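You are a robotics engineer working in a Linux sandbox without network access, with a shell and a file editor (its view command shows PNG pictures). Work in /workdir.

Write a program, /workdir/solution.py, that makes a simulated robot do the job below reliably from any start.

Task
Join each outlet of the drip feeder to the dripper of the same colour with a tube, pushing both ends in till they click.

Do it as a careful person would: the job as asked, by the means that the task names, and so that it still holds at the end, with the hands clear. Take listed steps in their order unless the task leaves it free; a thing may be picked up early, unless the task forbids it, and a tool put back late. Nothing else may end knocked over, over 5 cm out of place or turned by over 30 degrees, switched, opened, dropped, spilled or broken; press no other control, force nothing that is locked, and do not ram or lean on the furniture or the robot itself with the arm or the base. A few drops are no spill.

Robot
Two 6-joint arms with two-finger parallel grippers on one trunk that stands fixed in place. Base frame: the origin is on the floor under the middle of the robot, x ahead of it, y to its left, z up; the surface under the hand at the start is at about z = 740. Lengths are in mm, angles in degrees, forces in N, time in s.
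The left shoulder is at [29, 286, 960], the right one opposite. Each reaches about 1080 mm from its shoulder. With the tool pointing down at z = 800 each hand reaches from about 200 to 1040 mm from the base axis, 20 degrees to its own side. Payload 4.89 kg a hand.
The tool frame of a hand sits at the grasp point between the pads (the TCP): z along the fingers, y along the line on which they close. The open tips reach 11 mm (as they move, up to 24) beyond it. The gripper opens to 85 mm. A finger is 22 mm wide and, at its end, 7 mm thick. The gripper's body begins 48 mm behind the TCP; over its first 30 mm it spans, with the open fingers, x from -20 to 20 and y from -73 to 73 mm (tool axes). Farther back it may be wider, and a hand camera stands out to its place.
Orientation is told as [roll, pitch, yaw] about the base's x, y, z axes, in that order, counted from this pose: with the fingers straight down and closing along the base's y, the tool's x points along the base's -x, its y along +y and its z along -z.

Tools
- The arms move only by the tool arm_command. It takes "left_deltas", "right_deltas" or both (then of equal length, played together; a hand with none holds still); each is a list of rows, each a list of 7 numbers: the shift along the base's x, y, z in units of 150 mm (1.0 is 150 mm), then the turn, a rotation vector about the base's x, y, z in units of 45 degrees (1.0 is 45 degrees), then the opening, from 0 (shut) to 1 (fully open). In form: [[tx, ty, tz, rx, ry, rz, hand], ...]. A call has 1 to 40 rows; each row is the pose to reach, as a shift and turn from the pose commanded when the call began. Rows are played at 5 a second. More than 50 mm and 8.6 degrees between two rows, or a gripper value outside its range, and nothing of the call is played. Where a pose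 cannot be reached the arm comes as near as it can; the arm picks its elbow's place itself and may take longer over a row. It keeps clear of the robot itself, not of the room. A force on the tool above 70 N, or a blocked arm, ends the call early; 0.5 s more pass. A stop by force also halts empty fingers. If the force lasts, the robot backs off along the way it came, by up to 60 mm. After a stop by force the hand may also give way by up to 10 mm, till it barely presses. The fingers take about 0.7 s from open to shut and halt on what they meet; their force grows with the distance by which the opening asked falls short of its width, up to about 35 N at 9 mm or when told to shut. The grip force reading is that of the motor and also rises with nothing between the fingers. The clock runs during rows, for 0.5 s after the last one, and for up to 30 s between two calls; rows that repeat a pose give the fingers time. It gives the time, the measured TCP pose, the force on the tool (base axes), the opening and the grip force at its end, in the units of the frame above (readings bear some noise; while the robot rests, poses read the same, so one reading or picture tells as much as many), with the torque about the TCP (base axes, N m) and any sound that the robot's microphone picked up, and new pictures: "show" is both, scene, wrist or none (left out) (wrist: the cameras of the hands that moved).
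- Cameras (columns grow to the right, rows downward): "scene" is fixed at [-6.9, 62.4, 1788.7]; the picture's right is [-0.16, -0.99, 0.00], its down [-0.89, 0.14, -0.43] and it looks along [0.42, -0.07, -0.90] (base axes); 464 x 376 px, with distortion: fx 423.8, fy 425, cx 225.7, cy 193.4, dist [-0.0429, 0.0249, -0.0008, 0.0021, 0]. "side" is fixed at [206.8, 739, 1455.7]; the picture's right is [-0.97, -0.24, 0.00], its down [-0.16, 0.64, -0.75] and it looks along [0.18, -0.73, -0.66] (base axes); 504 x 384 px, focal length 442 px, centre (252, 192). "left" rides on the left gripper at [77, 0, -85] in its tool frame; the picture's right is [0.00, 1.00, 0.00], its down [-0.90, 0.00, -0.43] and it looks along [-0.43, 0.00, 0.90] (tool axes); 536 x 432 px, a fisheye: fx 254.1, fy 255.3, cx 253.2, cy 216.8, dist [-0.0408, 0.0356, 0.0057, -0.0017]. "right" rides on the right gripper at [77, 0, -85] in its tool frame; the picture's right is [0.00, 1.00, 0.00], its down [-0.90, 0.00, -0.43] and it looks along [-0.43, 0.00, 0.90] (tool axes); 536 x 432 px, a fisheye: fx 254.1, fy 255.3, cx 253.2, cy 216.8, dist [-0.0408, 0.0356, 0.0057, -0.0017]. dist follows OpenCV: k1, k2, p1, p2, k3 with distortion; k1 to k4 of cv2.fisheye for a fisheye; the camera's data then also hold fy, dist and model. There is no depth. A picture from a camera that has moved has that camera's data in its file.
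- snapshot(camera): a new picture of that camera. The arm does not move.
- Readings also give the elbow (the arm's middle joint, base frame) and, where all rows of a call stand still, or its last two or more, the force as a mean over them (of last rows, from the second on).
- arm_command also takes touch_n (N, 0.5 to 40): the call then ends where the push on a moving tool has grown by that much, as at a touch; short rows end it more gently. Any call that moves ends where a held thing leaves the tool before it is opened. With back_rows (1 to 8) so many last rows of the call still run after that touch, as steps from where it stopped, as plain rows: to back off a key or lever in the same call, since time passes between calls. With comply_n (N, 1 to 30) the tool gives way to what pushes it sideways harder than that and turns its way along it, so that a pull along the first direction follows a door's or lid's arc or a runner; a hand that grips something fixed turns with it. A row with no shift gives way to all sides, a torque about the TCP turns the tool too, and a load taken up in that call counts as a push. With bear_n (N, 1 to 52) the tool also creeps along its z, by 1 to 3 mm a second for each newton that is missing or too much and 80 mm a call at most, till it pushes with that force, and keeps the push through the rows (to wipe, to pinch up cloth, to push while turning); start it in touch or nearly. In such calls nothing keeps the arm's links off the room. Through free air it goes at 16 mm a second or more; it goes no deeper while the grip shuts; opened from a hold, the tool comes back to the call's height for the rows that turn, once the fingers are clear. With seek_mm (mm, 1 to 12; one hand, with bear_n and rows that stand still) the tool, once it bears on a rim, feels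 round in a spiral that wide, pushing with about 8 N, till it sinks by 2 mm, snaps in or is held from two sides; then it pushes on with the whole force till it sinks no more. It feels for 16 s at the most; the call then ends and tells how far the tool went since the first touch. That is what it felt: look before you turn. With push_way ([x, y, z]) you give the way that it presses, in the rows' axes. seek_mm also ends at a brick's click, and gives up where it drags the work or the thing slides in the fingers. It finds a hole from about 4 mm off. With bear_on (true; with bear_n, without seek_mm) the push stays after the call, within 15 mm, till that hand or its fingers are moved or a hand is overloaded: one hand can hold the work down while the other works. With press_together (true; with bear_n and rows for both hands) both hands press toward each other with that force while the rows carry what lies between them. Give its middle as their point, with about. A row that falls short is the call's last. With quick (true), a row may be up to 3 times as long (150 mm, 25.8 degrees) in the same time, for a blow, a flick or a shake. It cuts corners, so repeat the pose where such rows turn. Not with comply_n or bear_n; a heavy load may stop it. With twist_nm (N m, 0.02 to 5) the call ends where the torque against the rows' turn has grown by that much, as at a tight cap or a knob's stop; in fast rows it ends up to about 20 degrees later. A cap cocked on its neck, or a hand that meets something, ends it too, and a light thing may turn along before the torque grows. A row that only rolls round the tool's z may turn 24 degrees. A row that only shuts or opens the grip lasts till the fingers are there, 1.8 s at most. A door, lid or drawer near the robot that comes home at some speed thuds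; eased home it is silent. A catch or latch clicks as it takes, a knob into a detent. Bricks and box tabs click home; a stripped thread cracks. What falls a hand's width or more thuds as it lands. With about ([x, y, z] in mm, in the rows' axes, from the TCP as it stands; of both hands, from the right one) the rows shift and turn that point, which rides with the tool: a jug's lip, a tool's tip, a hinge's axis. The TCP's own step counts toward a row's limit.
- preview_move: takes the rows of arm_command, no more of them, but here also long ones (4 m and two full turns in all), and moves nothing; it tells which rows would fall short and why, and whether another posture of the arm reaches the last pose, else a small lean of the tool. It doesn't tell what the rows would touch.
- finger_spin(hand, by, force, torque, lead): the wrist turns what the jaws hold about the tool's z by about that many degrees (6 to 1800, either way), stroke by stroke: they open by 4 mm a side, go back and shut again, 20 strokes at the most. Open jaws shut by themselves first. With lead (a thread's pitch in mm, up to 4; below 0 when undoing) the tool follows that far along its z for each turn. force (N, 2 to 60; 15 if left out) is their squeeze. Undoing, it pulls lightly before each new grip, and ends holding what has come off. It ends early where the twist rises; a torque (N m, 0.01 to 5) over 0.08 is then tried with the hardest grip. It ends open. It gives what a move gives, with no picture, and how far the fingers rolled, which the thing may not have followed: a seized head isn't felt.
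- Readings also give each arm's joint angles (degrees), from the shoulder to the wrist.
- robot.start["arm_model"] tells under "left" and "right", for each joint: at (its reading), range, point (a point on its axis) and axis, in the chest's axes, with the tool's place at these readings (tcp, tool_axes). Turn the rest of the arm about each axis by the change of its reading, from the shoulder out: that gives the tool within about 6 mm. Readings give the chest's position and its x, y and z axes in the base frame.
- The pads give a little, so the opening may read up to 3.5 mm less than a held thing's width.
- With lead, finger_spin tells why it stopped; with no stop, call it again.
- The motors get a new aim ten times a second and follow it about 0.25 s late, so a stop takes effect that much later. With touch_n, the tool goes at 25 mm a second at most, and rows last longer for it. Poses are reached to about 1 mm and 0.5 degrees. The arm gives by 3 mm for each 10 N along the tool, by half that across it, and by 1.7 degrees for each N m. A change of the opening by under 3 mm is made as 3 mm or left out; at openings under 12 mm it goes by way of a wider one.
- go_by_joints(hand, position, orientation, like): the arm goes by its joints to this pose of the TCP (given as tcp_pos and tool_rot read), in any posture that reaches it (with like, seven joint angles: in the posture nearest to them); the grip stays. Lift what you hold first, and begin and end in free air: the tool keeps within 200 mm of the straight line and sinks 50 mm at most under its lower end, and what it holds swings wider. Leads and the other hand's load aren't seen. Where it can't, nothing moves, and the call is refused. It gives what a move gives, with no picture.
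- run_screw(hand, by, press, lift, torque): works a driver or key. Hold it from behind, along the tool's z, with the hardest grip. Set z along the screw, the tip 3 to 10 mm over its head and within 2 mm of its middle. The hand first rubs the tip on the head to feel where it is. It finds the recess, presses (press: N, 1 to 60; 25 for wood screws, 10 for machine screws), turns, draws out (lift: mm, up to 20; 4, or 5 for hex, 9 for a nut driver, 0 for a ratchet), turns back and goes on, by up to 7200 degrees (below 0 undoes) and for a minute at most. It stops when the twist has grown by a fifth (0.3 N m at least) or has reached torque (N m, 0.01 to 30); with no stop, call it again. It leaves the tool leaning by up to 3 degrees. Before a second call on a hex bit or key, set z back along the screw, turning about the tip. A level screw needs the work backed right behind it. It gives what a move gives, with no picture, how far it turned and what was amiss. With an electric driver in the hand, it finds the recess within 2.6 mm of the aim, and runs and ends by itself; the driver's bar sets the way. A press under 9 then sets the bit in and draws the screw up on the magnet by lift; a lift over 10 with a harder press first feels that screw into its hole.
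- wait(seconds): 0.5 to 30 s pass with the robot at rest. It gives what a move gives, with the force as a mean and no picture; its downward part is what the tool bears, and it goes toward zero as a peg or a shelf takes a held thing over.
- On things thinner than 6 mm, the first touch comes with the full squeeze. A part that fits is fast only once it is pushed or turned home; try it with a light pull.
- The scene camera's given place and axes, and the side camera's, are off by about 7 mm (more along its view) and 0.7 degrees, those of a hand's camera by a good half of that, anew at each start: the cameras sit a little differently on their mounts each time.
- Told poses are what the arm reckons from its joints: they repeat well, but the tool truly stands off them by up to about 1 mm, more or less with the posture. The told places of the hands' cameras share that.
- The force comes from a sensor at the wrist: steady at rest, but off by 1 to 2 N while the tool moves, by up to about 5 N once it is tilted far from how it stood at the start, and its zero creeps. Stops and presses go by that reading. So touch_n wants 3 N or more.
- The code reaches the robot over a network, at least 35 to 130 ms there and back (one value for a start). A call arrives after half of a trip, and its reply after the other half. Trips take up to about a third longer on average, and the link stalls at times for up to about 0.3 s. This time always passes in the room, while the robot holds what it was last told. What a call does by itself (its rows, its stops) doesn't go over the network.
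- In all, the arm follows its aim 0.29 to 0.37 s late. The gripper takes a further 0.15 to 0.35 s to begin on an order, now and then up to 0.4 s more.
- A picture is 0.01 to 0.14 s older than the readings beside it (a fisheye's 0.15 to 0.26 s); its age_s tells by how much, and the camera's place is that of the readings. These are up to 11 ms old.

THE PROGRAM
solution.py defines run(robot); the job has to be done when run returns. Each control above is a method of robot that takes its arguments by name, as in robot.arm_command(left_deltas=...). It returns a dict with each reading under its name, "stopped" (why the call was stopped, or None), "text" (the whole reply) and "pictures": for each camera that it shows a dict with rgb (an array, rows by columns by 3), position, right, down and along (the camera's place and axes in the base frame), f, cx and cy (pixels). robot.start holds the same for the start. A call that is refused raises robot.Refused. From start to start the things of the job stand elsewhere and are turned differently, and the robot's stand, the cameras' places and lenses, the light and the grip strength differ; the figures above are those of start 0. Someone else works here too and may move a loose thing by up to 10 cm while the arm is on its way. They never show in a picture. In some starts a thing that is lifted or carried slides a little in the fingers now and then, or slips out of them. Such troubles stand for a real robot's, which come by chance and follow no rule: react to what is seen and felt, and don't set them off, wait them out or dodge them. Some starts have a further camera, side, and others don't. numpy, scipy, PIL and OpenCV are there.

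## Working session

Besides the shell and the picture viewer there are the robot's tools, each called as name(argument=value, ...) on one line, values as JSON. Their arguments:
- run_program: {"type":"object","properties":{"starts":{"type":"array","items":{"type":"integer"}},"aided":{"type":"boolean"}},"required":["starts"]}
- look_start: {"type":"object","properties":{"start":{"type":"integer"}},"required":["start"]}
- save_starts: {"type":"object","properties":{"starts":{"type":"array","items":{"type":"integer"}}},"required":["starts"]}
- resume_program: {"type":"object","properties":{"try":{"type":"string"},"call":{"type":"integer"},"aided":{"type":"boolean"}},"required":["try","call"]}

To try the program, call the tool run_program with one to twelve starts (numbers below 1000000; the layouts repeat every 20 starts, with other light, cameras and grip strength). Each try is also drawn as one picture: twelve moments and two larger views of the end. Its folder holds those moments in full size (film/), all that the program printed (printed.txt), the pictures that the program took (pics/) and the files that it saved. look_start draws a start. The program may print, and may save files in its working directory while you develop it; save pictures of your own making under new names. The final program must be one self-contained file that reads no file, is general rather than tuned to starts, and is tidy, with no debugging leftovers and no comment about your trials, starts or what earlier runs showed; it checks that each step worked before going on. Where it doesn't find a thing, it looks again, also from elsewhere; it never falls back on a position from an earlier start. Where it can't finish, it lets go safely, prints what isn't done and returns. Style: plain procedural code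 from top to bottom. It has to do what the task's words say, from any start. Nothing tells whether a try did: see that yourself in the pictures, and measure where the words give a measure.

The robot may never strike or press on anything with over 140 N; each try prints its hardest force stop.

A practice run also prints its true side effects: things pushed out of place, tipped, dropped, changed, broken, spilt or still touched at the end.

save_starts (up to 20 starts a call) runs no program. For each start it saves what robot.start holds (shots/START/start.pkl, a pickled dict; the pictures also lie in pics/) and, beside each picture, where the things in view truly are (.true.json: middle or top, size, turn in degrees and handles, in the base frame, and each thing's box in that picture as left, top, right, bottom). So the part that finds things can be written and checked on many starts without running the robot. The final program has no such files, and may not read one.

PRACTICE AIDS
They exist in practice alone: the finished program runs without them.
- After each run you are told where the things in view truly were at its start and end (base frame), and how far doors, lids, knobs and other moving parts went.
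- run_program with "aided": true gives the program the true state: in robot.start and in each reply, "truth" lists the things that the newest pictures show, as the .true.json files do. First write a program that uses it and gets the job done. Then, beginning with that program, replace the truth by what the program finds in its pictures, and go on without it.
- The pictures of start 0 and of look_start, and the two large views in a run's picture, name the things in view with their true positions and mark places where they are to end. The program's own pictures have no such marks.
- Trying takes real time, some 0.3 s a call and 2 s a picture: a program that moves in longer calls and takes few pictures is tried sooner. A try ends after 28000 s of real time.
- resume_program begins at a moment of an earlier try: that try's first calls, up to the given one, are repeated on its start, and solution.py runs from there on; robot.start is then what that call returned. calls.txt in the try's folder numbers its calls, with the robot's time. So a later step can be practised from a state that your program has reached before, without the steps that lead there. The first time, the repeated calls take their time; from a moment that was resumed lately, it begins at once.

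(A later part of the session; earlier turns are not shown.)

```bash
cd /workdir; sed -n 1,330p src/f_job.py
```

```text
# ---------------------------------------------------------------- which plugs belong together

def seated_plugs(job):
    places = socket_places(job.feeder, job.drippers)
    ways = {socket: (job.feeder[3], 0) if socket < 6 else (0, -90) for socket in job.filled}
    return [np.r_[places[socket] - 2 * heading(*way), way] for socket, way in ways.items()]


def recheck_sockets(job):
    """After a pop, count a socket as empty again if no plug shows in it."""
    move(job, {hand: [rest_pose(job, hand) + [-40, -SIDE[hand] * 70, 0, 0, 12, 0]] for hand in HANDS})
    views = [look(job, hand) for hand in HANDS]
    for socket, plug in zip(list(job.filled), seated_plugs(job)):
        body = np.array([[plug_point(plug, -back) for back in range(4, 21, 2)]])
        shown = [sample(view, plug_share(view), body).mean() for view in views if in_sight(view, body).all()]
        note("  seated", socket, np.array(shown) * 10)
        if max(shown, default=1) < 0.1:
            job.filled.remove(socket)
    job.popped = False


def gap_to_fixtures(job, plug, along):
    return gap_to_boxes(np.r_[plug_point(plug, along), 0][None], fixture_boxes(job))


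def same_plug(a, b):
    return distance(a[:3], b[:3]) < 8 and abs(wrapped(a[3] - b[3])) < 25


def sort_plugs(job, views):
    """What lies on the mat: unused tubes, as pairs of plugs, and plugs left over."""
    points = job.room[:3] + grid(np.arange(-300, 140, 1.5), np.arange(-540, 540, 1.5), [GRIP_RADIUS])[:, :, 0]
    green, black = mat_maps(views, points, seated_plugs(job))
    plugs, clarity = [], [1.0]
    for guess in spot_plugs(green, black, points):
        plug, match = fit_either_way(views, guess)
        if gap_to_fixtures(job, plug, -GRIP / 2) > 0 and all(
                distance(plug_point(plug, -GRIP / 2), plug_point(other, -GRIP / 2)) > 10 for other in plugs):
            plugs.append(plug)
            clarity.append(match + 0.06)
    fits = np.reshape([follow_tube(black, points, plug, plugs) for plug in plugs], (len(plugs), len(plugs)))
    for a, b in job.mat.tubes:
        fits += 0.8 * np.outer([same_plug(a, plug) for plug in plugs], [same_plug(b, plug) for plug in plugs])
    both = (fits + fits.T) / 2 - 9 * np.eye(len(plugs))
    tubes, left = [], set(range(len(plugs)))
    while len(left) > 1 and len(tubes) < (12 - len(job.filled)) // 2 and both.max() > 0.3:
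        a, b = np.unravel_index(both.argmax(), both.shape)
        tubes.append((plugs[a], plugs[b]))
        clarity.append(both.max())
        both[[a, b]] = both[:, [a, b]] = -9
        left -= {a, b}
    singles = [plugs[k] for k in left]
    if len(singles) > 1 or any(gap_to_fixtures(job, plug, -GRIP / 2) < 40 for plug in singles):
        clarity.append(0.5)
    sure = min(clarity) - abs(12 - len(job.filled) - len(plugs))
    mat = SimpleNamespace(views=views, points=points, black=black, plugs=plugs, tubes=tubes, singles=singles, sure=sure)
    show_map(job, green, mat)
    return mat


def find_stray(job):
    """Search the space over the mat for a plug that belongs to no unused tube; it may hang or lie on something."""
    space = grid(np.arange(-260, 110, 4.0), np.arange(-500, 500, 4.0), np.arange(6, 110, 4.0))
    paired = [plug for tube in job.mat.tubes for plug in tube]
    fits = spot_in_space(job.mat.views, to_base(job.room, space.reshape(len(space), -1, 3)), seated_plugs(job) + paired)
    if fits:
        scores = [match + bonus + (gap_to_fixtures(job, plug, -60) > 0) for (plug, match), bonus in zip(fits, (0.02, 0))]
        job.mat.singles = [fits[np.argmax(scores)][0]]
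        job.mat.plugs = paired + job.mat.singles
        note("stray", local(job, job.mat.singles[0]), np.array(scores) * 10)


def look_over(job):
    """Find what lies on the mat, looking from elsewhere too if a plug is missing or a tube is unclear."""
    go_rest(job, *HANDS)
    mats = []
    for x, y, tilt in ((0, 0, 0), (-40, -70, 12), (70, -60, -18), (0, 70, 5)):
        if mats:
            move(job, {hand: [rest_pose(job, hand) + [x, SIDE[hand] * y, 0, 0, tilt, 0]] for hand in HANDS})
        mats.append(sort_plugs(job, [look(job, hand) for hand in HANDS]))
        note("over", len(mats[-1].tubes), "tubes sure %.2f" % mats[-1].sure, [local(job, plug) for plug in mats[-1].singles])
        if mats[-1].sure > 0.75:
            break
    scene(job)
    job.mat = max(mats, key=lambda mat: mat.sure)
    if job.mat.sure <= 0.75 and len(job.filled) % 2:
        job.mat.views, job.wary = [view for mat in mats for view in mat.views], True
        find_stray(job)
    go_rest(job, *HANDS)


# ---------------------------------------------------------------- picking up a plug

PLUG_WIDTHS, TUBE_WIDTHS = (10.5, 15), (1.2, 6)
FINGER_HEEL, FINGER_END, FINGER_TOE = np.array([[11.0, 0, 24], [0, 0, 24], [-11, 0, 24]])


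def shoulder_in_hand(lean):
    """Where a plug's shoulder sits in the tool when it is taken off the mat with this lean."""
    return FINGER_HEEL + heading(180, lean) * (GRIP * np.cos(np.radians(lean)) + 3.3) + heading(180, lean - 90) * 5.7


def plug_box(plug, back, radius):
    if abs(plug[4]) > 60:
        return np.r_[plug[:3], 0], [-radius, -radius, 0], [radius, radius, back]
    return plug[:4], [-back, -radius, -radius], [0, radius, radius]


def plug_boxes(job, but=None):
    """Boxes round the plugs; a loose one may be brushed."""
    return ([plug_box(plug, 45, GRIP_RADIUS) for plug in seated_plugs(job)]
            + [plug_box(plug, GRIP, 2.5) for plug in job.mat.plugs if plug is not but])


def grasp_pose(job, plug, lean, roll, yaw):
    pose = pose_with(shoulder_in_hand(lean), plug[:3], [yaw + wrapped(plug[3] - yaw), lean + plug[4], roll])
    return shifted(pose, Z * max(0, job.room[2] + 0.8 - balls_at(pose)[~BULK, 2].min()))


def way_down(job, hand, pose):
    """Down in front of a grasp and in toward the feeder, which sweeps hanging tubes aside."""
    sweep = np.clip(to_frame(job.room, pose[:3])[0] + 200, 0, 60)
    outside = shifted(pose, -sweep * heading(job.room[3]))
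    return [risen(job, job.pose[hand]), shifted(outside, 190 * Z), shifted(outside, 85 * Z),
            shifted(outside, 22 * Z), shifted(pose, 22 * Z), pose]


def hands_for(job, place):
    """Both hands, the nearer one first."""
    return HANDS if to_frame(job.room, place[:3])[1] > -50 else HANDS[::-1]


def make_way(job, hand, place):
    """Have this hand at rest, and the other one aside if the work is on its half of the mat."""
    other = OTHER[hand]
    aside = (SIDE[hand] * to_frame(job.room, place)[1] < -70) * np.array([70, SIDE[other] * 170, 130])
    poses = {hand: rest_pose(job, hand), other: shifted(rest_pose(job, other), aside)}
    if any(distance(job.pose[one], poses[one]) > 5 for one in HANDS):
        move(job, {one: [poses[one]] for one in HANDS})


def plan_grasp(job, hand, plug, leans):
    """The first lean, roll and yaw with which there is room to take a plug off the mat."""
    if to_frame(job.room, plug_point(plug, -GRIP / 2))[0] < MAT_EDGE:
        return None
    make_way(job, hand, plug[:3])
    boxes = plug_boxes(job, plug)
    for roll, lean in product((0, 5, -5, 10, -10, 16, -16), leans):
        if gap_to_boxes(balls_at(grasp_pose(job, plug, lean, roll, 0)), fixture_boxes(job) + boxes) > 2.5:
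            for yaw in sorted(wrapped(plug[3]) + np.array([-360, 0, 360]), key=abs)[:2]:
                if room_for(job, hand, way_down(job, hand, grasp_pose(job, plug, lean, roll, yaw)), boxes) > 2:
                    return lean, roll, yaw
    return None


def find_again(job, plug, view):
    """Place a plug in space from a near view and the view in which it was spotted."""
    middle = plug_point(plug, -GRIP / 2)
    first = nearest_view(job.mat.views, middle)
    shifts = np.arange(0, 120, 3)[:, None] * unit(first.place - middle)
    body = [plug_point(plug, -back) for back in range(3, 20, 4)]
    shares = sample(view, plug_share(view), shifts[:, None] + body).mean(1)
    plug = plug + np.r_[shifts[(shares > 0.6 * shares.max()).argmax()], 0, 0]
    for _ in range(2):
        plug, match = fit_plug([first, view], plug, [6, 6, 6, 15, 15])
    note("  fit", local(job, plug), "match %.2f" % match)
    if match < 0.45:
        raise RuntimeError("a plug was no longer where it had been seen")
    return plug


def holds(job, hand, widths=PLUG_WIDTHS):
    return widths[0] < job.reply[hand + "_width"] < widths[1]


def close_on(job, hand, widths):
    """Shut the fingers on a plug or a tube; job.trail will be the way that it is carried."""
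    set_grip(job, hand, SHUT)
    note("  grip", job.reply[hand + "_width"], force_on(job, hand))
    if not holds(job, hand, widths):
        raise RuntimeError("the fingers did not get hold of what they reached for")
    job.carrier, job.widths, job.trail = hand, widths, [shifted(job.pose[hand], 3 * Z)]


def pick(job, hand, plug, stance):
    """Take a plug by its grip and lift it; job.held is the plug in tool axes."""
    note("pick", local(job, plug), hand, *stance)
    job.mat.plugs = [other for other in job.mat.plugs if other is not plug]
    job.grip[hand] = OPEN
    move(job, {hand: way_down(job, hand, grasp_pose(job, plug, *stance))[:3]})
    far = look(job, hand)
    guess = find_again(job, plug, far)
    move(job, {hand: way_down(job, hand, grasp_pose(job, guess, *stance))[3:5]}, 20)
    views = [far, look(job, hand)]
    plug, match = fit_plug(views, guess, [6, 6, 6, 15, 15])
    note("  near", local(job, plug), "match %.2f" % match)
    if match < 0.7:
        views = views[1:]
        plug, match = fit_plug(views, plug, [6, 6, 0.3, 15, 1])
        note("  near only", local(job, plug), "match %.2f" % match)
    if match < 0.55 or fit_plug(views, turned_round(plug), [6, 6, 1, 15, 1])[1] > match + 0.02:
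        raise RuntimeError("a plug did not lie between the fingers as it had been seen")
    # These views tell a plug's height only roughly and pitch it a little too far down.
    lying, ray = job.room[2] + GRIP_RADIUS, plug[:3] - views[-1].place
    height = (plug[2] + lying) / 2 if guess[2] < lying + 8 else guess[2]
    plug, match = fit_plug(views, plug + np.r_[(height - plug[2]) * ray / ray[2], 0, 2], [6, 6, 0.02, 15, 0.02])
    note("  near flat", local(job, plug), "match %.2f" % match)
    pose = grasp_pose(job, plug, *stance)
    move(job, {hand: [shifted(pose, 16 * Z), pose]}, 9)
    note("  down", job.pose[hand] - pose, force_on(job, hand))
    if distance(job.pose[hand][:3], pose[:3]) > 4:
        raise RuntimeError("something was in the way of the fingers")
    close_on(job, hand, PLUG_WIDTHS)
    shoulder = (plug[:3] - job.pose[hand][:3]) @ tool_axes(job.pose[hand])
    job.held = np.r_[shoulder * [1, 0, 1], 180, job.pose[hand][4] - plug[4]]
    note("  held", job.held, "y %.1f" % shoulder[1])
    carry(job, [shifted(pose, 25 * Z)])


def carry(job, stops):
    job.trail += steps(job.pose[job.carrier], stops, 30)
    move(job, {job.carrier: stops}, 30)
    if not holds(job, job.carrier, job.widths):
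        raise RuntimeError("a plug or tube slipped out of the fingers")


def see_held(job, view):
    """Follow the held plug where it has slid in the fingers; gives how far it shows to their left."""
    pose = job.pose[job.carrier]
    in_tool = turn(Z, 180) @ turn(Y, -job.held[4])
    axes, shoulder = tool_axes(pose) @ in_tool, pose[:3] + tool_axes(pose) @ job.held[:3]
    own = SimpleNamespace(lens=view.lens, rgb=view.rgb, place=(view.place - shoulder) @ axes, axes=view.axes @ axes)
    upright = pose[4] < job.held[4] - 45
    plug, match = fit_plug([own], np.zeros(5), [0.02, 3, 3, 0.05, 3], held_share if upright else plug_share)
    note("  in hand", plug, "tip %.1f match %.2f" % (plug_point(plug, BARB)[2], match))
    if match < 0.55 or abs(plug[4]) > 17:
        raise RuntimeError("a plug sat badly in the fingers")
    plug -= upright * np.array([0, 0, 1.2, 0, 3.5])
    if abs(plug_point(plug, BARB)[2]) > 3.5:
        job.held = job.held + np.r_[plug[2] * in_tool[:, 2], 0, plug[4]]
    return -plug[1]


def holding(job, place, yaw, pitch, along=BARB):
    """The pose that brings the held plug's tip, or another point along it, to a place."""
    return pose_with(plug_point(job.held, along), place, [yaw, job.held[4] + pitch, 0])


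def backed_off(pose):
    return shifted(pose, -35 * tool_axes(pose)[:, 2])


def let_go(job, hand):
    job.carrier = None
    set_grip(job, hand, OPEN)
    move(job, {hand: [backed_off(job.pose[hand])]}, 20)


def drag(job, frames, widths, boxes):
    """Take a tube or a plug at the first of these frames and lay it down at the last; tells if there was room to."""
    middle = (frames[0] + frames[-1]) / 2
    yaws = sorted(wrapped(middle[3] + np.array([0, 180])), key=abs)
    for hand, tilt, yaw in product(hands_for(job, middle), (0, -15, -28, 15, 30), yaws):
        rise = FINGER_HEEL[0] * abs(np.sin(np.radians(tilt))) * Z
        start, *stops = (pose_with(FINGER_END, frame[:3] + rise, [frame[3] + yaw - middle[3], tilt, 0]) for frame in frames)
        if gap_to_boxes(balls_at(start), fixture_boxes(job)) > 5:
            make_way(job, hand, min(start, *stops, key=lambda pose: SIDE[hand] * pose[1])[:3])
            if room_for(job, hand, way_down(job, hand, start) + stops + [risen(job, stops[-1])], boxes) > -0.5:
                break
    else:
        return False
    note("drag", hand, to_frame(job.room, start[:3]), to_frame(job.room, stops[-1][:3]), "yaw %.0f to %.0f" % (start[3], stops[-1][3]), "tilt", tilt)
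    job.grip[hand] = WIDE
    move(job, {hand: way_down(job, hand, start)[:-1]})
    move(job, {hand: [start]}, 9)
    close_on(job, hand, widths)
    carry(job, stops)
    let_go(job, hand)
    return True


def drag_plug(job, plug, stations):
    """Bring a plug through these frames, given in the feeder's; tells if there was room to."""
    for back in (GRIP / 2, GRIP):
        spot = np.r_[plug_point(plug, -back), plug[3]]
        spot[2] = max(spot[2] - GRIP_RADIUS, job.room[2])
        frames = [spot, spot + [0, 0, 25, 0]]
        for station in stations:
            station = in_frame(job.feeder, np.array(station, float))
            frames.append(np.r_[to_base(station, -back * X), frames[-1][3] + wrapped(station[3] - frames[-1][3])])
        if to_frame(job.room, spot[:3])[0] > TABLE_EDGE and drag(job, frames, PLUG_WIDTHS, plug_boxes(job, plug)):
            return True
    return False


def lay_out(job, plug, number, side):
    """Carry the free end of an outlet's tube round in front of the others, and lay it down pointing to one side.

    One that lies off the mat is only drawn onto it. Tells if there was room to.
    """
    x, y, _ = to_frame(job.feeder, plug[:3])
    usual = 180 - 70 * np.sign(y - OUTLETS[number][1])
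    first, last = usual + wrapped(plug[3] - job.feeder[3] - usual), 180 - 80 * side
    if x < MAT_EDGE:
        return drag_plug(job, plug, [(-170, y, lift, first) for lift in (45, 2)])
    far = np.clip(OUTLETS[number][1] + 340 * side, -400, 400)
    return drag_plug(job, plug, [(np.clip(x, -200, -180), y, 80, first), (-200, (y + far) / 2, 190, (first + last) / 2),
                                 (-135, far - 35 * side, 170, last), (-92, far, 60, last), (-92, far, 2, last)])


def lies_clear(job, spot):
    """Whether a tube lies low along a frame's x, as the views agree, with no other tube beside it."""
    points = to_base(spot, grid(np.arange(-12, 13, 1.5), np.arange(-30, 31, 1.5), [3])[:, :, 0])
    views = sorted(job.mat.views, key=lambda view: distance(view.place, spot[:3]))
    darks = [dark_lines(sample(view, view.rgb.max(-1), points)) for view in views[:4] if in_sight(view, spot[:3])]
    along = [dark[:, 16:25].max(1).mean() for dark in darks]
    return min(along, default=0) > 0.35 and np.delete(darks[0], np.s_[13:28], 1)[:, 3:-3].max() < 0.35


def clear_spots(job, tail):
    """Frames where the tube from a seated plug's tail lies clear, each with the length up to there; the last first."""
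    view = nearest_view(job.mat.views, tail)
    black = mat_maps([view], job.mat.points, [])[1]
    shown = view.place + (tail - view.place) * (job.room[2] + GRIP_RADIUS - view.place[2]) / (tail - view.place)[2]
    plug = np.r_[shown + (GRIP + COLLAR) * heading(job.feeder[3]), job.feeder[3], 0]
    path = next(islice(tube_paths(black, job.mat.points, plug), 52, None))[0][0]
    spots = [(np.array([x, y, job.room[2], np.degrees(angle)]), STRIDE * k) for k, (x, y, angle) in enumerate(path)]
    DEV.path = black, path
    return [(spot, length) for spot, length in spots[:22:-1]
            if to_frame(job.room, spot[:3])[0] > TABLE_EDGE and lies_clear(job, spot)]
```

```bash
cd /workdir; sed -n 330,700p src/f_job.py; cat src/z_dev.py main.py; cat z6.py; cat ed.py
```

```text
            if to_frame(job.room, spot[:3])[0] > TABLE_EDGE and lies_clear(job, spot)]


def haul_in(job, number, side):
    """Lift an outlet's tube, so that its free end comes off whatever it hangs over, and lay it down to one side."""
    tail, last = to_base(job.feeder, OUTLETS[number] - (GRIP + COLLAR) * X), job.feeder[3] + 180 - 85 * side
    for start, length in clear_spots(job, tail)[::3]:
        note("haul", to_frame(job.room, start[:3]), start[3] - job.room[3], length)
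        high, wide, down = (to_base(np.r_[tail, job.feeder[3]], 0.82 * length * unit(np.array(way)))
                            for way in ([-4, 2 * side, 10], [-6, 8 * side, 4], [-6, 8 * side, 0]))
        frames = [start, start + [0, 0, 40, 0], np.r_[high, (start[3] + last) / 2], np.r_[wide, last],
                  np.r_[down[:2], job.room[2] + 2, last]]
        if drag(job, frames, TUBE_WIDTHS, plug_boxes(job)):
            return
    raise RuntimeError("the free end of a tube could not be reached")


# ---------------------------------------------------------------- pushing a plug home

STANDOFF = 6
ON_RIM = 2.0  # a barb that misses the hole stops before this depth
PROBES = 2.5 * np.array([(0, 0), (1, 0), (-1, 0), (0, 1), (0, -1), (2, 0), (-2, 0),
                         (1, 1), (1, -1), (-1, 1), (-1, -1), (3, 0), (-3, 0)])


def feel_in(job, start, way, ways_across):
    """Push the held plug on from a pose till it clicks or stops; tells whether it "missed", "jammed" or "entered"."""
    hand = job.carrier
    carry(job, [start])
    free, grip, touch = force_on(job, hand), job.reply[hand + "_gripper_force"], ON_RIM
    for stride in (9, 2, 2.5, 2.5, 2.5, 2.5, 2, 2, 2):
        felt = ways_across @ (force_on(job, hand) - free)
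        press_to(job, hand, job.aim[hand] + stride * way + 0.25 * felt @ ways_across, 3)
        depth, load = (job.pose[hand] - start)[:3] @ way - STANDOFF, (free - force_on(job, hand)) @ way
        note("  push 0 0 depth %.1f load %.1f" % (depth, load), ways_across @ (force_on(job, hand) - free), job.clicked)
        if load < 2.5 and not job.clicked:
            touch = max(touch, depth)
        if touch > 10:
            raise RuntimeError("a plug had slid back in the fingers")
        state = "missed" if depth < ON_RIM else "jammed" if depth < touch + 2.3 else "entered"
        if job.clicked or load > {"missed": 7, "jammed": 12, "entered": 0.65 * grip if depth < 10.5 else 15}[state]:
            break
    return state


def regrip(job, pose):
    set_grip(job, job.carrier, OPEN)
    move(job, {job.carrier: [pose]}, 10)
    set_grip(job, job.carrier, SHUT)


def push_from_behind(job, socket, yaw, pitch):
    """Drive a half-seated plug home with the fingers shut behind its grip, rocking it if it sits askew."""
    hand, way, up = job.carrier, heading(yaw, pitch), heading(yaw, pitch + 90)
    here = job.pose[hand]
    tip = here[:3] + tool_axes(here) @ plug_point(job.held, BARB)
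    behind = tip + ((socket - tip) @ way - GRIP - COLLAR) * way - 3 * up
    for extra in (0, 3):
        regrip(job, pose_with(FINGER_TOE, behind - extra * way, here[3:]))
        note("  behind", job.reply[hand + "_width"], force_on(job, hand))
        if not holds(job, hand):
            break
    start, free = job.pose[hand][:3], force_on(job, hand)
    for rock in (0, 0, 0, 0, 2, 2, 2, -4, -2, -2, -2, -2, -2):
        felt = force_on(job, hand) - free
        if job.clicked or (job.pose[hand][:3] - start) @ way > 10:
            break
        if felt @ up * np.sign(rock) > -6:
            press_to(job, hand, job.aim[hand] + rock * up + min(3.5, (27 + felt @ way) / 3) * way, 3)
            note("  push 9", rock, "depth %.1f load %.1f" % ((job.pose[hand][:3] - start) @ way, (free - force_on(job, hand)) @ way), (force_on(job, hand) - free) @ np.c_[up], job.clicked)


def push_home(job, socket, yaw, pitch):
    """Push the held plug into a socket till it clicks, feeling round for the hole and the angle if need be."""
    way, ways_across = heading(yaw, pitch), np.array([heading(yaw, pitch + 90), heading(yaw + 90)])
    job.clicked, state = False, "missed"
    for probe, lean in product(PROBES, (0, -8, 8)):
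        if lean and state == "missed":
            continue
        note("  probe", probe, lean)
        start = holding(job, socket - STANDOFF * way + probe @ ways_across, yaw, pitch + lean)
        state = feel_in(job, start, way, ways_across)
        if state == "entered" and not job.clicked:
            push_from_behind(job, socket, yaw, pitch)
        if job.clicked:
            return
        if state == "entered":
            regrip(job, shifted(start, (STANDOFF + 7) * way))
        press_to(job, job.carrier, start[:3], 3)
        if state == "entered":
            break
    raise RuntimeError("a plug did not go into its socket")


def aim_at_socket(job, place, yaw, along, radii):
    """Where a socket shows beside the held plug."""
    view, aside = look(job, job.carrier), heading(yaw + 90)
    drift = see_held(job, view)
    seen, clarity = find_socket(view, place, aside, along, radii, 9)
    note("  socket", (seen - place) @ turn(Z, yaw), "clarity %.2f drift %.1f" % (clarity, drift))
    if clarity < 0.04 or distance(seen, place) > 7:
        job.located = False
        raise RuntimeError("a socket was not where it had been seen")
    return seen - drift * aside


def hold_feeder(job, hand, y):
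    """Press down on the feeder's top, as nearly in line with an outlet as there is room for."""
    s = SIDE[hand]
    for aside, x, tilt, roll in ((20, 75, -15, 15), (40, 75, -15, 20), (60, 70, -10, 25),
                                 (90, 65, 0, 30), (120, 55, 5, 35), (160, 50, 10, 40)):
        place = np.array([x, np.clip(y + s * aside, -42, 105), FEEDER_SIZE[2] + 5])
        pose = in_frame(job.feeder, pose_with(FINGER_END, place, [0, tilt, -s * roll]))
        way = [shifted(pose, 80 * Z), shifted(pose, 10 * Z)]
        if room_for(job, hand, way) > 3 and joints_for(job, hand, shifted(pose, -12 * Z), job.joints[hand]) is not None:
            break
    else:
        raise RuntimeError("there was no room to hold the feeder")
    job.grip[hand] = SHUT
    move(job, {hand: way})
    free, axis = force_on(job, hand), tool_axes(pose)[:, 2]
    press_to(job, hand, pose[:3] - 12 * Z, touch_n=6)
    for _ in range(4):
        missing = 45 - (force_on(job, hand) - free)[2]
        if missing < 7:
            note("  hold", force_on(job, hand) - free, place, tilt, roll)
            return
        press_to(job, hand, job.aim[hand] - 0.18 * missing * (axis * axis[2] + Z), 6)
    raise RuntimeError("the feeder's top was not felt")


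def plug_into_outlet(job, number):
    """Bring the held plug down in front of an outlet, over any tubes there, and push it home.

    From far to the left it goes high, so that the tube has no slack to shove its other end with.
    """
    hand, yaw, pose = job.carrier, job.feeder[3], job.pose[job.carrier]
    outlet = to_base(job.feeder, OUTLETS[number])
    frame = np.r_[outlet, yaw]
    x, y, _ = to_frame(frame, pose[:3])
    ahead = holding(job, outlet - 15 * heading(yaw), yaw, 0)
    for height, back in product((50, 90, 130), (55, 90)):
        way = [np.r_[pose[:2], outlet[2] + height + 18, pose[3:]]]
        if y > 170:
            way += [holding(job, to_base(frame, [min(x, -110), y - 20, 150]), (yaw + 3 * pose[3]) / 4, 10),
                    holding(job, to_base(frame, [-75, y / 2, 210]), yaw, 20)]
        way += [holding(job, to_base(frame, [-back, 0, height]), 0.3 * yaw + 0.7 * way[-1][3], 0, -GRIP),
                shifted(ahead, (height - 10) * Z), ahead]
        if room_for(job, hand, way, plug_boxes(job)) > 2:
            break
    else:
        raise RuntimeError("there was no room to carry a plug to its outlet")
    note("outlet", number, height, back)
    carry(job, way)
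    outlet = aim_at_socket(job, outlet, yaw, Z, OUTLET_RADII)
    hold_feeder(job, OTHER[hand], OUTLETS[number][1])
    push_home(job, outlet, yaw, 0)
    job.filled.add(number)
    let_go(job, hand)
    press_to(job, OTHER[hand], job.aim[OTHER[hand]] + 60 * Z, 20)


TUBE_REACH = 375


def plan_to_dripper(job, number, swing):
    """The roomiest way to a dripper that swings this far out in front of it: its room, poses and last yaw."""
    hand, pose, dripper = job.carrier, job.pose[job.carrier], job.drippers[number]
    anchor = to_base(job.feeder, OUTLETS[job.outlet_for[number]] - 30 * X)
    rope = np.sqrt(max(TUBE_REACH ** 2 - distance(anchor[:2], dripper[:2]) ** 2, 0))
    height = np.clip(anchor[2] + rope - BARB - GRIP - COLLAR - dripper[2], 35, 110)
    x, y, _ = to_frame(job.room, pose[:3] + tool_axes(pose) @ job.held[:3])
    lifted = to_base(job.room, [min(x, 50 - swing), y, DRIPPER_HEIGHT + height - 20])
    wide, front = (dripper + height * Z - out * heading(job.room[3]) for out in (swing, 110))
    lifted, wide, front = (anchor + (place - anchor) * min(1, (TUBE_REACH - 30) / distance(place, anchor))
                           for place in (lifted, wide, front))
    boxes, plans = plug_boxes(job), [(-100, [], 0)]
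    for yaw in np.arange(-60, 61, 7.5):
        end = holding(job, dripper - 10 * Z, yaw, -90)
        if gap_to_boxes(balls_at(end), fixture_boxes(job) + boxes) > 3:
            way = [holding(job, lifted, pose[3], -25, 0), holding(job, wide, (pose[3] + yaw) / 2, -50),
                   holding(job, front, yaw, -70), holding(job, dripper + height * Z, yaw, -90),
                   holding(job, dripper + 35 * Z, yaw, -90)]
            plans.append((room_for(job, hand, way + [end, backed_off(end), risen(job, backed_off(end))], boxes), way, yaw))
    return max(plans, key=lambda plan: min(plan[0], 8) - abs(plan[2] - 55 * SIDE[hand]) / 40)


def plug_into_dripper(job, number):
    """Carry the held plug round and over the other tubes as far as its own allows, and push it home from above."""
    hand = job.carrier
    crowded = any(6 + other in job.filled for other in range(6) if other // 3 == number // 3)
    for swing in (240, 200, 165, 130) if crowded else (130,):
        room, way, yaw = plan_to_dripper(job, number, swing)
        if room > 2:
            break
    else:
        raise RuntimeError("there was no room to carry a plug to its dripper")
    note("dripper", number, "yaw", yaw, "room %.0f swing %.0f" % (room, swing))
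    carry(job, way)
    push_home(job, aim_at_socket(job, job.drippers[number], yaw, heading(yaw), DRIPPER_RADII), yaw, -90)
    job.filled.add(6 + number)
    let_go(job, hand)


# ---------------------------------------------------------------- the job

def start_tube(job, number):
    """Plug a stray plug, or else the nearest unused tube, into an outlet.

    A folded tube springs open as it slides. One that has far to go along the mat's edge is first
    dragged by its outer plug, so that it opens away from the edge.
    """
    outlet, plugs = OUTLETS[number], job.mat.singles[:1]
    if not plugs and not job.mat.tubes:
        raise RuntimeError("no unused tube was seen")
    if not plugs:
        tube = min(job.mat.tubes, key=lambda tube: min(distance(to_frame(job.feeder, plug[:3]), outlet) for plug in tube))
        plugs = sorted(tube, key=lambda plug: -to_frame(job.feeder, plug[:3])[0])
        x, y, _ = to_frame(job.feeder, plugs[0][:3]) - outlet
        if not job.dragged and y < -190 - 1.35 * x:
            job.dragged = drag_plug(job, plugs[1], [(-165, outlet[1] + 15, lift, 90) for lift in (25, 2)])
            if job.dragged:
                return
    for plug in plugs:
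        for hand in hands_for(job, plug):
            stance = plan_grasp(job, hand, plug, (15, 25, 8))
            if stance is not None:
                pick(job, hand, plug, stance)
                plug_into_outlet(job, number)
                job.dragged = False
                return
    if not any(drag_plug(job, plug, [(-130, outlet[1] + 20, lift, 90) for lift in (60, 2)]) for plug in plugs):
        raise RuntimeError("there was no room to take an unused tube")


def finish_tube(job, number):
    """Plug the free end of an outlet's tube into its dripper.

    It is first laid out anew if it does not lie free on the mat, or if it points away from the
    dripper's side and the tube would twist into a loop. If it cannot be got at, its tube is.
    """
    outlet, hand = job.outlet_for[number], HANDS[number // 3]
    for plug in job.mat.singles[:1]:
        lies_free = plug[2] < job.room[2] + 15 and gap_to_fixtures(job, plug, 0) > 25
        if lies_free and -45 < SIDE[hand] * wrapped(plug[3] - job.feeder[3]) < 150:
            stance = plan_grasp(job, hand, plug, (32, 36, 28))
            if stance is not None:
                pick(job, hand, plug, stance)
                return plug_into_dripper(job, number)
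        if job.failures < 2 and lay_out(job, plug, outlet, SIDE[hand]):
            return
    haul_in(job, outlet, SIDE[hand])


def clear_hands(job):
    """Lay a held plug back where it was taken, open both hands and take them to rest."""
    for hand in sorted(HANDS, key=lambda hand: hand != job.carrier):
        set_grip(job, hand, job.grip[hand])
    if job.carrier:
        hand, job.carrier = job.carrier, None
        go_rest(job, OTHER[hand])
        if holds(job, hand, job.widths):
            reached = distance(np.array(job.trail)[:, :3], job.pose[hand][:3]).argmin()
            move(job, {hand: job.trail[max(reached - 2, 0)::-1]}, 35)
        let_go(job, hand)
    for hand in HANDS:
        set_grip(job, hand, OPEN)
    if job.room is not None:
        go_rest(job, *HANDS)


def empty_sockets(job):
    """The sockets still to fill, in an order in which each tube stays clear of the next ones."""
    sockets = [socket for number in (2, 0, 4, 3, 1, 5) for socket in (job.outlet_for[number], 6 + number)]
    return [socket for socket in sockets if socket not in job.filled]


def next_step(job):
    """Look at how things stand and take the next step; tells whether the job was already done."""
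    if job.popped or not job.located:
        survey(job)
        checkpoint(job)
    go_rest(job, *HANDS)
    if job.popped:
        recheck_sockets(job)
    look_over(job)
    sockets = empty_sockets(job)
    if sockets and sockets[0] < 6:
        start_tube(job, sockets[0])
    elif sockets:
        finish_tube(job, sockets[0] - 6)
    return not sockets


import pickle, time, traceback
np.set_printoptions(suppress=True, precision=1, linewidth=200)
DEV = SimpleNamespace(calls=0, job=None, maps=0)
def note(*a):
    print("%5.0f" % DEV.job.reply["t"], *[x.round(1) if isinstance(x, np.ndarray) else x for x in a])
def local(job, plug):
    return np.r_[to_frame(job.room, plug[:3]), plug[3] - job.room[3], plug[4]].round(1).tolist()
def truth_near(job, plug):
    th = DEV.truth
    if not th: return ""
    th = th["things"] if isinstance(th, dict) else th
    c = [t for t in th if t["name"] == "tube end"]
    if not c: return ""
    t = min(c, key=lambda t: distance(t["centre"], plug_point(plug, -9)))
    a = heading(*plug[3:]); s = heading(plug[3] + 90)
    d = (np.array(t["centre"]) - plug_point(plug, -9)) @ np.c_[a, s, np.cross(a, s)]
    if np.linalg.norm(d) > 20: return "(no truth)"
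    return "TRUE %s tilt %s" % (d.round(1), t.get("tilt"))
def truth_held(job, hand):
    p = job.pose[hand]
    return truth_near(job, np.r_[p[:3] + tool_axes(p) @ job.held[:3], p[3], p[4] - job.held[4]])
def scene(job):
    job.robot.snapshot(camera='scene')
def show_map(job, g, mat):
    b, P = mat.black, mat.points
    im = np.dstack([255-b*300-g*200, 255-b*300, 255-b*300-g*255]).clip(0, 255).astype(np.uint8).copy()
    c = lambda p: tuple(int(a) for a in ((p[:2]-P[0, 0, :2])/1.5)[::-1])
    for k, t in enumerate(mat.tubes):
        for p in t[:2]: cv2.arrowedLine(im, c(plug_point(p, -30)), c(plug_point(p, 12)), (255, 0, 0), 1); cv2.putText(im, str(k), c(plug_point(p, 16)), 0, .4, (255, 0, 0))
    for p in mat.singles: cv2.arrowedLine(im, c(plug_point(p, -30)), c(plug_point(p, 12)), (0, 0, 255), 2)
    cv2.imwrite("map_%04d.png" % job.reply["t"], im)
def dev_job(robot):
    if robot.start["t"] > 0.5: return restore(robot)
    DEV.job = new_job(Counted(robot))
    return DEV.job


class Counted:
    def __init__(s, robot): s.robot = robot; s.start = robot.start; s.Refused = robot.Refused
    def __getattr__(s, name):
        def call(**k):
            DEV.calls += 1
            r = getattr(s.robot, name)(**k)
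            if r.get("truth"): DEV.truth = r["truth"]
            return r
        return call
DEV.truth = None
def checkpoint(job):
    d = {k: v for k, v in vars(job).items() if k != "robot"}
    d["mat"] = SimpleNamespace(tubes=job.mat.tubes)
    pickle.dump((DEV.calls, d), open("state_%03d.pkl" % DEV.calls, "wb"))
    note("checkpoint call", DEV.calls)
def restore(robot):
    import glob
    best = None
    for path in sorted(glob.glob("/workdir/runs/*/state_*.pkl")):
        calls, d = pickle.load(open(path, "rb"))
        r = d["reply"]
        if r["t"] < robot.start["t"] + 3 and path.startswith(open("/workdir/resume.txt").read().strip()):
            best = path, calls, d
    path, DEV.calls, d = best
    job = DEV.job = SimpleNamespace(**{"located": True, "popped": False, "wary": True, "failures": 1, **d}); job.robot = Counted(robot); job.mat.tubes = [t[:2] for t in job.mat.tubes]
    take_in(job, robot.start); job.aim = {h: job.pose[h][:3] for h in HANDS}
    note("restored", path)
    return job


STEPS, TRIES = 40, 5


def run(robot):
    job, unsettled = dev_job(robot), False
    for _ in range(STEPS):
        try:
            if unsettled:
                unsettled = False
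                clear_hands(job)
            if job.failures >= TRIES or next_step(job):
                break
            job.failures = 0
            checkpoint(job)
        except (RuntimeError, robot.Refused) as trouble:
            print(f"Trouble: {trouble}")
            job.failures += 1
            job.wary = unsettled = True
    print("." * 2000)
    note("filled", sorted(map(int, job.filled)))
from z3 import *
import x3, y5
dev.note=print
exec(open('src/c_tubes.py').read(),vars(dev))
R='runs/034_start6017/pics/'; R5=[f for f in pics('035_start6017') if 'scene' not in f]
sets=[[R+f+'.png' for f in fs] for fs in (['540_left','543_right','546_left','548_right','551_left','553_right','556_left','558_right'],['693_left','695_right','698_left','700_right','703_left','705_right','708_left','710_right'])]+[R5[8:16]]
ims=[]
for fs in sets:
    job=SimpleNamespace(**states('032_start6017')[-1]); job.mat=SimpleNamespace(tubes=[x[:2] for x in job.mat.tubes])
    V=[view_of(job,f) for f in fs]
    mats=[sort_plugs(job,V[k:k+2]) for k in range(0,len(V),2)]; job.mat=max(mats,key=lambda m:m.sure); job.f=0; job.tubegrip=True
    job.mat.views=V; job.failures=2; find_stray(job); go_rest(job,*HANDS)
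    try: finish_tube(job,1)
    except RuntimeError as e: print('TROUBLE',e)
    S=clear_spots(job,to_base(job.feeder,OUTLETS[5]-28*X)); b,path=DEV.path
    im=np.dstack([255-b*300]*3).clip(0,255).astype(np.uint8).copy(); c=lambda p: tuple(int(a) for a in ((p[:2]-job.mat.points[0,0,:2])/1.5)[::-1])
    for p in path: cv2.circle(im,c(p),1,(255,0,0),-1)
    for s,l in S: cv2.circle(im,c(s),3,(0,160,0),1)
    ims.append(im[:250,330:680])
save('v/a.png',ims,3,1.5)
import re
def sub(path, a, b, n=1):
    path='/workdir/src/'+path if not path.startswith('/') else path
    s=open(path).read(); assert a in s,(path,a); open(path,'w').write(s.replace(a,b) if n==0 else s.replace(a,b,n))
def setdef(path, name, text):
    """replace a top-level def"""
    path='/workdir/src/'+path
    s=open(path).read()
    m=re.search(r'^def %s\(.*?(?=^\S|\Z)'%name, s, re.S|re.M); 
    m=re.search(r'^def %s\([^\n]*\n(?:[ \t][^\n]*\n|\n)*'%name, s, re.M); assert m,name
    open(path,'w').write(s[:m.start()]+(text.strip('\n')+'\n\n\n' if text.strip() else '')+s[m.end():])
```

```bash
cd /workdir; for d in runs/03[0-3]_*; do awk -v d=$d '/ drag /{l=$0; getline; if ($3+0<6) print d, l, "|", $0}' $d/printed.txt; done; diff <(sed -n '/^def drag_plug/,/^def lay_out/p' src_033/f_job.py) <(sed -n '/^def drag_plug/,/^def lay_out/p' src/f_job.py); cat x3.py; cat z3.py
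```

```text
runs/032_start123403   372 drag right [-190.1 -221.1   26.4] [-165.6  -79.7   28.4] yaw 89 to 90 tilt -28 |   383   grip 3.8 [-0.3 -0.1 -1.2]
runs/032_start345602 Trouble: there was no room to drag a tube |   828 over 0 tubes sure 0.78 [[-19.1, 193.5, 6.5, 193.5, 0.0]]
runs/032_start345602 Trouble: there was no room to drag a tube |   834 over 0 tubes sure 0.78 [[2.4, 199.0, 6.5, 14.4, -0.0]]
runs/032_start345602 Trouble: there was no room to drag a tube |   865 over 0 tubes sure 0.80 [[-18.3, 193.3, 6.5, 193.5, 0.0]]
runs/032_start345602 Trouble: there was no room to drag a tube | ......................................................................................................................................................................................................................................................................................................................................................................................................................................................................................................................................................................................................................................................................................................................................................................................................................................................................................................................................................................................................................................................................................................................................................................................................................................................................................................................................................................................................................................................................................................................................................................................................................................................................................................................................................................................................................................................................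..........................................................................................................................................................................................................
runs/032_start6017 Trouble: there was no room to drag a tube |   633 over 1 tubes sure -0.05 []
runs/032_start6017 Trouble: there was no room to drag a tube |   650 over 1 tubes sure -0.05 []
runs/032_start6017 Trouble: there was no room to drag a tube | ......................................................................................................................................................................................................................................................................................................................................................................................................................................................................................................................................................................................................................................................................................................................................................................................................................................................................................................................................................................................................................................................................................................................................................................................................................................................................................................................................................................................................................................................................................................................................................................................................................................................................................................................................................................................................................................................................................................................................................................................................................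..........................................................
runs/032_start7018   344 drag right [-190.5 -231.5   24. ] [-165.6  -91.    26. ] yaw 90 to 90 tilt 0 |   354   grip 3.9 [ 0.1 -0.1  2.3]
runs/033_start116   371 drag right [-189.6 -218.4   26.4] [-165.   -77.7   28.4] yaw 90 to 90 tilt -28 |   381   grip 3.6 [3.5 0.6 3.7]
2,11c2,6
<     """Bring a plug through these frames, given in the feeder's; where there is no room to take it, by its tube."""
<     path = next(islice(tube_paths(job.mat.black, job.mat.points, plug), 24, None))[0][0]
<     boxes = fixture_boxes(job) + plug_boxes(job, plug)
<     spots = [np.r_[plug_point(plug, -back) - GRIP_RADIUS * Z, plug[3] + 180] for back in (GRIP / 2, GRIP, 2 * GRIP)]
<     spots += [np.array([x, y, 0, np.degrees(angle)]) for x, y, angle in path[5::2]]
<     spots = [np.r_[spot[:2], max(spot[2], job.room[2]), spot[3]] for spot in spots]
<     spots = [spot for spot in spots if to_frame(job.room, spot[:3])[0] > -225
<              and gap_to_boxes(balls_at(np.r_[spot + [0, 0, 24, 0], 0, 0]), boxes) > 7]
<     for spot in spots[::3]:
<         offset, yaw, frames = to_frame(plug[:4], spot[:3]) * [1, 1, 0], plug[3], [spot, spot + [0, 0, 25, 0]]
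---
>     """Bring a plug through these frames, given in the feeder's; tells if there was room to."""
>     for back in (GRIP / 2, GRIP):
>         spot = np.r_[plug_point(plug, -back), plug[3]]
>         spot[2] = max(spot[2] - GRIP_RADIUS, job.room[2])
>         frames = [spot, spot + [0, 0, 25, 0]]
14,18c9,12
<             yaw += wrapped(station[3] - yaw)
<             frames.append(np.r_[to_base(station, offset), spot[3] + yaw - plug[3]])
<         if drag(job, frames, plug):
<             return
<     raise RuntimeError("there was no room to drag a tube")
---
>             frames.append(np.r_[to_base(station, -back * X), frames[-1][3] + wrapped(station[3] - frames[-1][3])])
>         if to_frame(job.room, spot[:3])[0] > TABLE_EDGE and drag(job, frames, PLUG_WIDTHS, plug_boxes(job, plug)):
>             return True
>     return False
# offline walk through the whole job on every layout, with nominal tubes
from dev import *
import dev,time,sys
F=true_frames()
log=[]
dev.note=lambda *a: log.append(' '.join(str(np.round(x).astype(int).tolist()) if isinstance(x,np.ndarray) else str(x) for x in a))
def mv(job,ways,*a,**k):
    for h,s in ways.items():
        if not teleport(job,h,s): raise RuntimeError('unreachable '+h)
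        job.aim[h]=job.pose[h][:3]
dev.move=mv
def sg(job,h,o): job.reply[h+'_width']=4.5 if job.tubegrip else 12.9
dev.set_grip=sg
dev.aim_at_socket=lambda job,place,*a: place
def ph(job,socket,yaw,pitch): mv(job,{job.carrier:[holding(job,socket+12*heading(yaw,pitch),yaw,pitch)]})
dev.push_home=ph
def pt(job,hand,place,*a,**k):
    if not k: 
        if place[2]<job.aim[hand][2]: return
        return mv(job,{hand:[np.r_[place,job.pose[hand][3:]]]})
    job.f=50
dev.press_to=pt
def fo(job,hand):
    f=job.f; job.f=0; return np.array([0,0,f])
dev.force_on=fo
def pk(job,hand,plug,stance):
    dev.note('pick',to_frame(job.room,plug[:3]),hand,*np.round(stance))
    job.mat.plugs=[o for o in job.mat.plugs if o is not plug]
    pose=grasp_pose(job,plug,*stance); mv(job,{hand:way_down(job,hand,pose)})
    sg(job,hand,0); job.held=np.r_[(plug[:3]-pose[:3])@tool_axes(pose),180,stance[0]]; job.carrier=hand; job.trail=[]
    dev.carry(job,[shifted(pose,25*Z)])
dev.pick=pk

def tp(black,points,plug):
    while True: yield np.array([[np.r_[plug_point(plug,-28-6*k)[:2],np.radians(plug[3]+180)] for k in range(25)]]),None
dev.tube_paths=tp
import os; NEAR=int(os.environ.get('NEAR',0))
def walk(i):
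    job=fake_job(i,F); f=F[i]; job.f=0; job.located=True; job.outlet_for=np.array([4,5,3,1,0,2]); job.tubegrip=False
    P=lambda x,y,yaw=90: np.r_[to_base(f,[x,y,6.5]),f[3]+yaw,0]
    tube=lambda x,y:(P(x+22,y),P(x-22,y))
    tubes=[tube(x,y) for x in (-80,-168) for y in (385,100,-186)]
    def setmat(singles=()):
        job.mat=SimpleNamespace(tubes=list(tubes),singles=list(singles),plugs=[p for t in tubes for p in t]+list(singles),black=None,points=None); go_rest(job,*HANDS)
    second={2:(-101,81,76),0:(-198,168),4:(-148,-45),3:(-169,57,77),1:(-110,334,60),5:(-140,214,75)}
    for n,k in zip((2,0,4,3,1,5),(1,3,1,2,0,0)):
        o=job.outlet_for[n]; setmat()
        if n==3:
            tubes[k]=(P(-163,-186),P(-190,-186)) if NEAR else tubes[k]; setmat(); start_tube(job,o); tubes[k]=(P(-104,-60,84),P(-165,-45)); setmat()
        start_tube(job,o); del tubes[k]
        setmat([P(*second[n])]); finish_tube(job,n)
        if n>2:
            setmat([P(-115,{3:-397,4:-423,5:-355}[n],-110)]); finish_tube(job,n)
        if 6+n not in job.filled: raise RuntimeError('not filled %d'%n)
    go_rest(job,*HANDS)
if __name__=='__main__':
  for i in map(int,sys.argv[1:]):
    log.clear(); t=time.time()
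    try: walk(i); ok='ok'
    except RuntimeError as e: ok='FAIL '+str(e)
    print(i,ok,'%.0fs'%(time.time()-t),' | '.join(l for l in log if len(sys.argv)<3 or l.startswith(('dripper','drag')) or ' right 3' in l or ' right 28' in l or l is log[-1]).replace('dripper ','d').replace(' height ','/').replace(' room ','/').replace(' yaw ',' '))
from rep import *
import time
def allovers(run):
    S=states(run); P=[f for f in pics(run) if not os.path.basename(f).startswith('000')]
    snaps=[float(l.split()[1]) for l in open(f'runs/{run}/calls.txt') if 'snapshot' in l]
    for i,f in enumerate(P):
        if 'scene' in f and i<len(snaps):
            t=snaps[i]; s=[x for x in S if x['reply']['t']<t]
            if not s: continue
            job=SimpleNamespace(**s[-1]); job.mat=SimpleNamespace(tubes=[x[:2] for x in job.mat.tubes])
            j=i
            while j>=2 and 'left' in P[j-2] and 'right' in P[j-1] and snaps[j-1]-snaps[j-2]<1.6 and snaps[j]-snaps[j-1]<6: j-=2
            yield job,[view_of(job,g) for g in P[j:i]],t
if __name__=='__main__':
  for run in sys.argv[1:]:
    for job,V,t in allovers(run):
        if len(V)<=2: continue
        m=max((sort_plugs(job,V[k:k+2]) for k in range(0,len(V),2)),key=lambda m:m.sure)
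        t0=time.time()
        pts=to_base(job.room, grid(np.arange(-260,110,4.0),np.arange(-500,500,4.0),np.arange(6,110,4.0)).reshape(93,-1,3))
        p=spot_in_space(V,pts,seated_plugs(job)+[x for tb in m.tubes for x in tb if m.sure>.5 or len(job.filled)<10])
        print(run,t,len(V),'sure %.2f'%m.sure,[local(job,x) for x in m.singles],'->',p is not None and local(job,p),p is not None and plug_point(p,-9),'%.1fs'%(time.time()-t0))
  save('v/a.png',DEV.ims[:4]+DEV.ims[12:20]+DEV.ims[28:32],4)
```

```bash
cd /workdir; sed -n '/^def drag(/,/^def drag_plug/p' src_033/f_job.py; cat dev.py | head -60; cat rep.py
```

```text
def drag(job, frames, plug=None):
    """Take a tube or a plug at the first of these frames and lay it down at the last; tells if there was room to."""
    middle = (frames[0] + frames[-1]) / 2
    yaws = sorted(wrapped(middle[3] + np.array([0, 180])), key=abs)
    for hand, tilt, yaw in product(hands_for(job, middle), (0, -15, -28, 15), yaws):
        rise = FINGER_HEEL[0] * abs(np.sin(np.radians(tilt))) * Z
        start, *stops = (pose_with(FINGER_END, frame[:3] + rise, [frame[3] + yaw - middle[3], tilt, 0]) for frame in frames)
        make_way(job, hand, min(start, *stops, key=lambda pose: SIDE[hand] * pose[1])[:3])
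        if room_for(job, hand, way_down(job, hand, start) + stops + [risen(job, stops[-1])], plug_boxes(job, plug)) > -0.5:
            break
    else:
        return False
    note("drag", hand, to_frame(job.room, start[:3]), to_frame(job.room, stops[-1][:3]), "yaw %.0f to %.0f" % (start[3], stops[-1][3]), "tilt", tilt)
    job.grip[hand] = WIDE
    move(job, {hand: way_down(job, hand, start)[:-1]})
    move(job, {hand: [start]}, 9)
    set_grip(job, hand, SHUT)
    note("  grip", job.reply[hand + "_width"], force_on(job, hand))
    if job.reply[hand + "_width"] < 1.2:
        raise RuntimeError("the fingers missed a tube")
    move(job, {hand: stops}, 30)
    let_go(job, hand)
    return True


def drag_plug(job, plug, stations):
import glob, json, pickle, sys
import numpy as np, cv2
exec(''.join(open(f).read() for f in sorted(glob.glob('/workdir/src/[a-y]_*.py'))))
def pic(f):
    c=json.load(open(f[:-4]+'.json')); c['rgb']=cv2.imread(f)[:,:,::-1].copy(); return c
def start(i): return pickle.load(open(f'/workdir/shots/{i}/start.pkl','rb'))
def true_frames():
    import kin
    return [np.r_[o,y] for o,y in kin.frames()]
def save(name,ims,cols=1,sc=1):
    ims=[np.clip(i,0,255).astype(np.uint8) for i in ims]
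    ims=[i if i.ndim==3 else np.dstack([i]*3) for i in ims]
    h=max(i.shape[0] for i in ims); w=max(i.shape[1] for i in ims)
    ims=[np.pad(i,((0,h-i.shape[0]+2),(0,w-i.shape[1]+2),(0,0))) for i in ims]
    while len(ims)%cols: ims.append(ims[0]*0)
    im=np.vstack([np.hstack(ims[i:i+cols]) for i in range(0,len(ims),cols)])
    cv2.imwrite(name,cv2.resize(im[:,:,::-1],None,fx=sc,fy=sc,interpolation=cv2.INTER_CUBIC if sc>=1 else cv2.INTER_AREA))
def fake_job(i,F=None):
    F=F or true_frames()
    job=new_job(SimpleNamespace(start=start(i))); job.feeder=job.room=F[i]
    job.drippers=to_base(F[i],[[30,s*y,80.5] for s in (1,-1) for y in (207,287,367)])
    v=make_view(job.reply['pictures']['right'],'right',np.zeros(6),np.ones(3))
    job.wall=find_wall(make_view(v.lens,'right',np.zeros(6),white_gains(v,grid(np.arange(300,700,8.),np.arange(-400,400,8.),[740])[:,:,0])),F[i])
    if i==10: job.wall=F[i][1]-570
    return job
def teleport(job,hand,stops):
    for p in steps(job.pose[hand],stops,60,12):
        q=joints_for(job,hand,p,job.joints[hand])
        if q is None: return False
        job.joints[hand]=q; job.pose[hand]=p
    return True

DEV=SimpleNamespace(job=None)

def in_reach(*a): return True
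DEV.ims=[]
def crop(v,plug,h=30,sc=4):
    c=project(v,plug_point(plug,-11)).astype(int); im=np.pad(v.lens['rgb'],((h,h),(h,h),(0,0)))[c[1]:c[1]+2*h,c[0]:c[0]+2*h]
    return cv2.resize(im,None,fx=sc,fy=sc,interpolation=cv2.INTER_CUBIC)
from dev import *
import dev, os, re
dev.show_map=lambda *a: None
dev.note=print
np.set_printoptions(suppress=True,precision=2,linewidth=200)
def states(run):
    return [pickle.load(open(f,'rb'))[1] for f in sorted(glob.glob(f'runs/{run}/state_*.pkl'))]
def pics(run):
    return sorted(glob.glob(f'runs/{run}/pics/*.png'),key=lambda f:int(os.path.basename(f).split('_')[0]))
def view_of(job,f):
    h='left' if 'left' in os.path.basename(f) else 'right'
    return make_view(pic(f),h,job.offsets[h],job.gains[h])
def overs(run):
    """(job, views, time) of each look_over"""
    S=states(run); P=pics(run)
    ts=sorted(int(f[-8:-4]) for f in glob.glob(f'runs/{run}/map_*.png'))
    log=[(int(m[1]),) for l in open(f'runs/{run}/printed.txt') if (m:=re.match(r'\s*(\d+) over',l))]
    sc=[i for i,f in enumerate(P) if 'scene' in f and not os.path.basename(f).startswith('000')]
    calls={int(l.split()[0]):float(l.split()[1]) for l in open(f'runs/{run}/calls.txt') if l.split()[0].isdigit()}
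    snaps=[float(l.split()[1]) for l in open(f'runs/{run}/calls.txt') if 'snapshot' in l]
    P=[f for f in P if not os.path.basename(f).startswith('000')]
    for i,f in enumerate(P):
        if 'scene' in f and i<len(snaps):
            t=snaps[i]; s=[x for x in S if x['reply']['t']<t]
            if not s: continue
            job=SimpleNamespace(**s[-1]); job.mat=SimpleNamespace(tubes=[x[:2] for x in job.mat.tubes])
            yield job,[view_of(job,g) for g in P[i-2:i]],t
def local(job, plug): return np.r_[to_frame(job.room, plug[:3]), plug[3] - job.room[3], plug[4]].round(1).tolist()
dev.local=local
```

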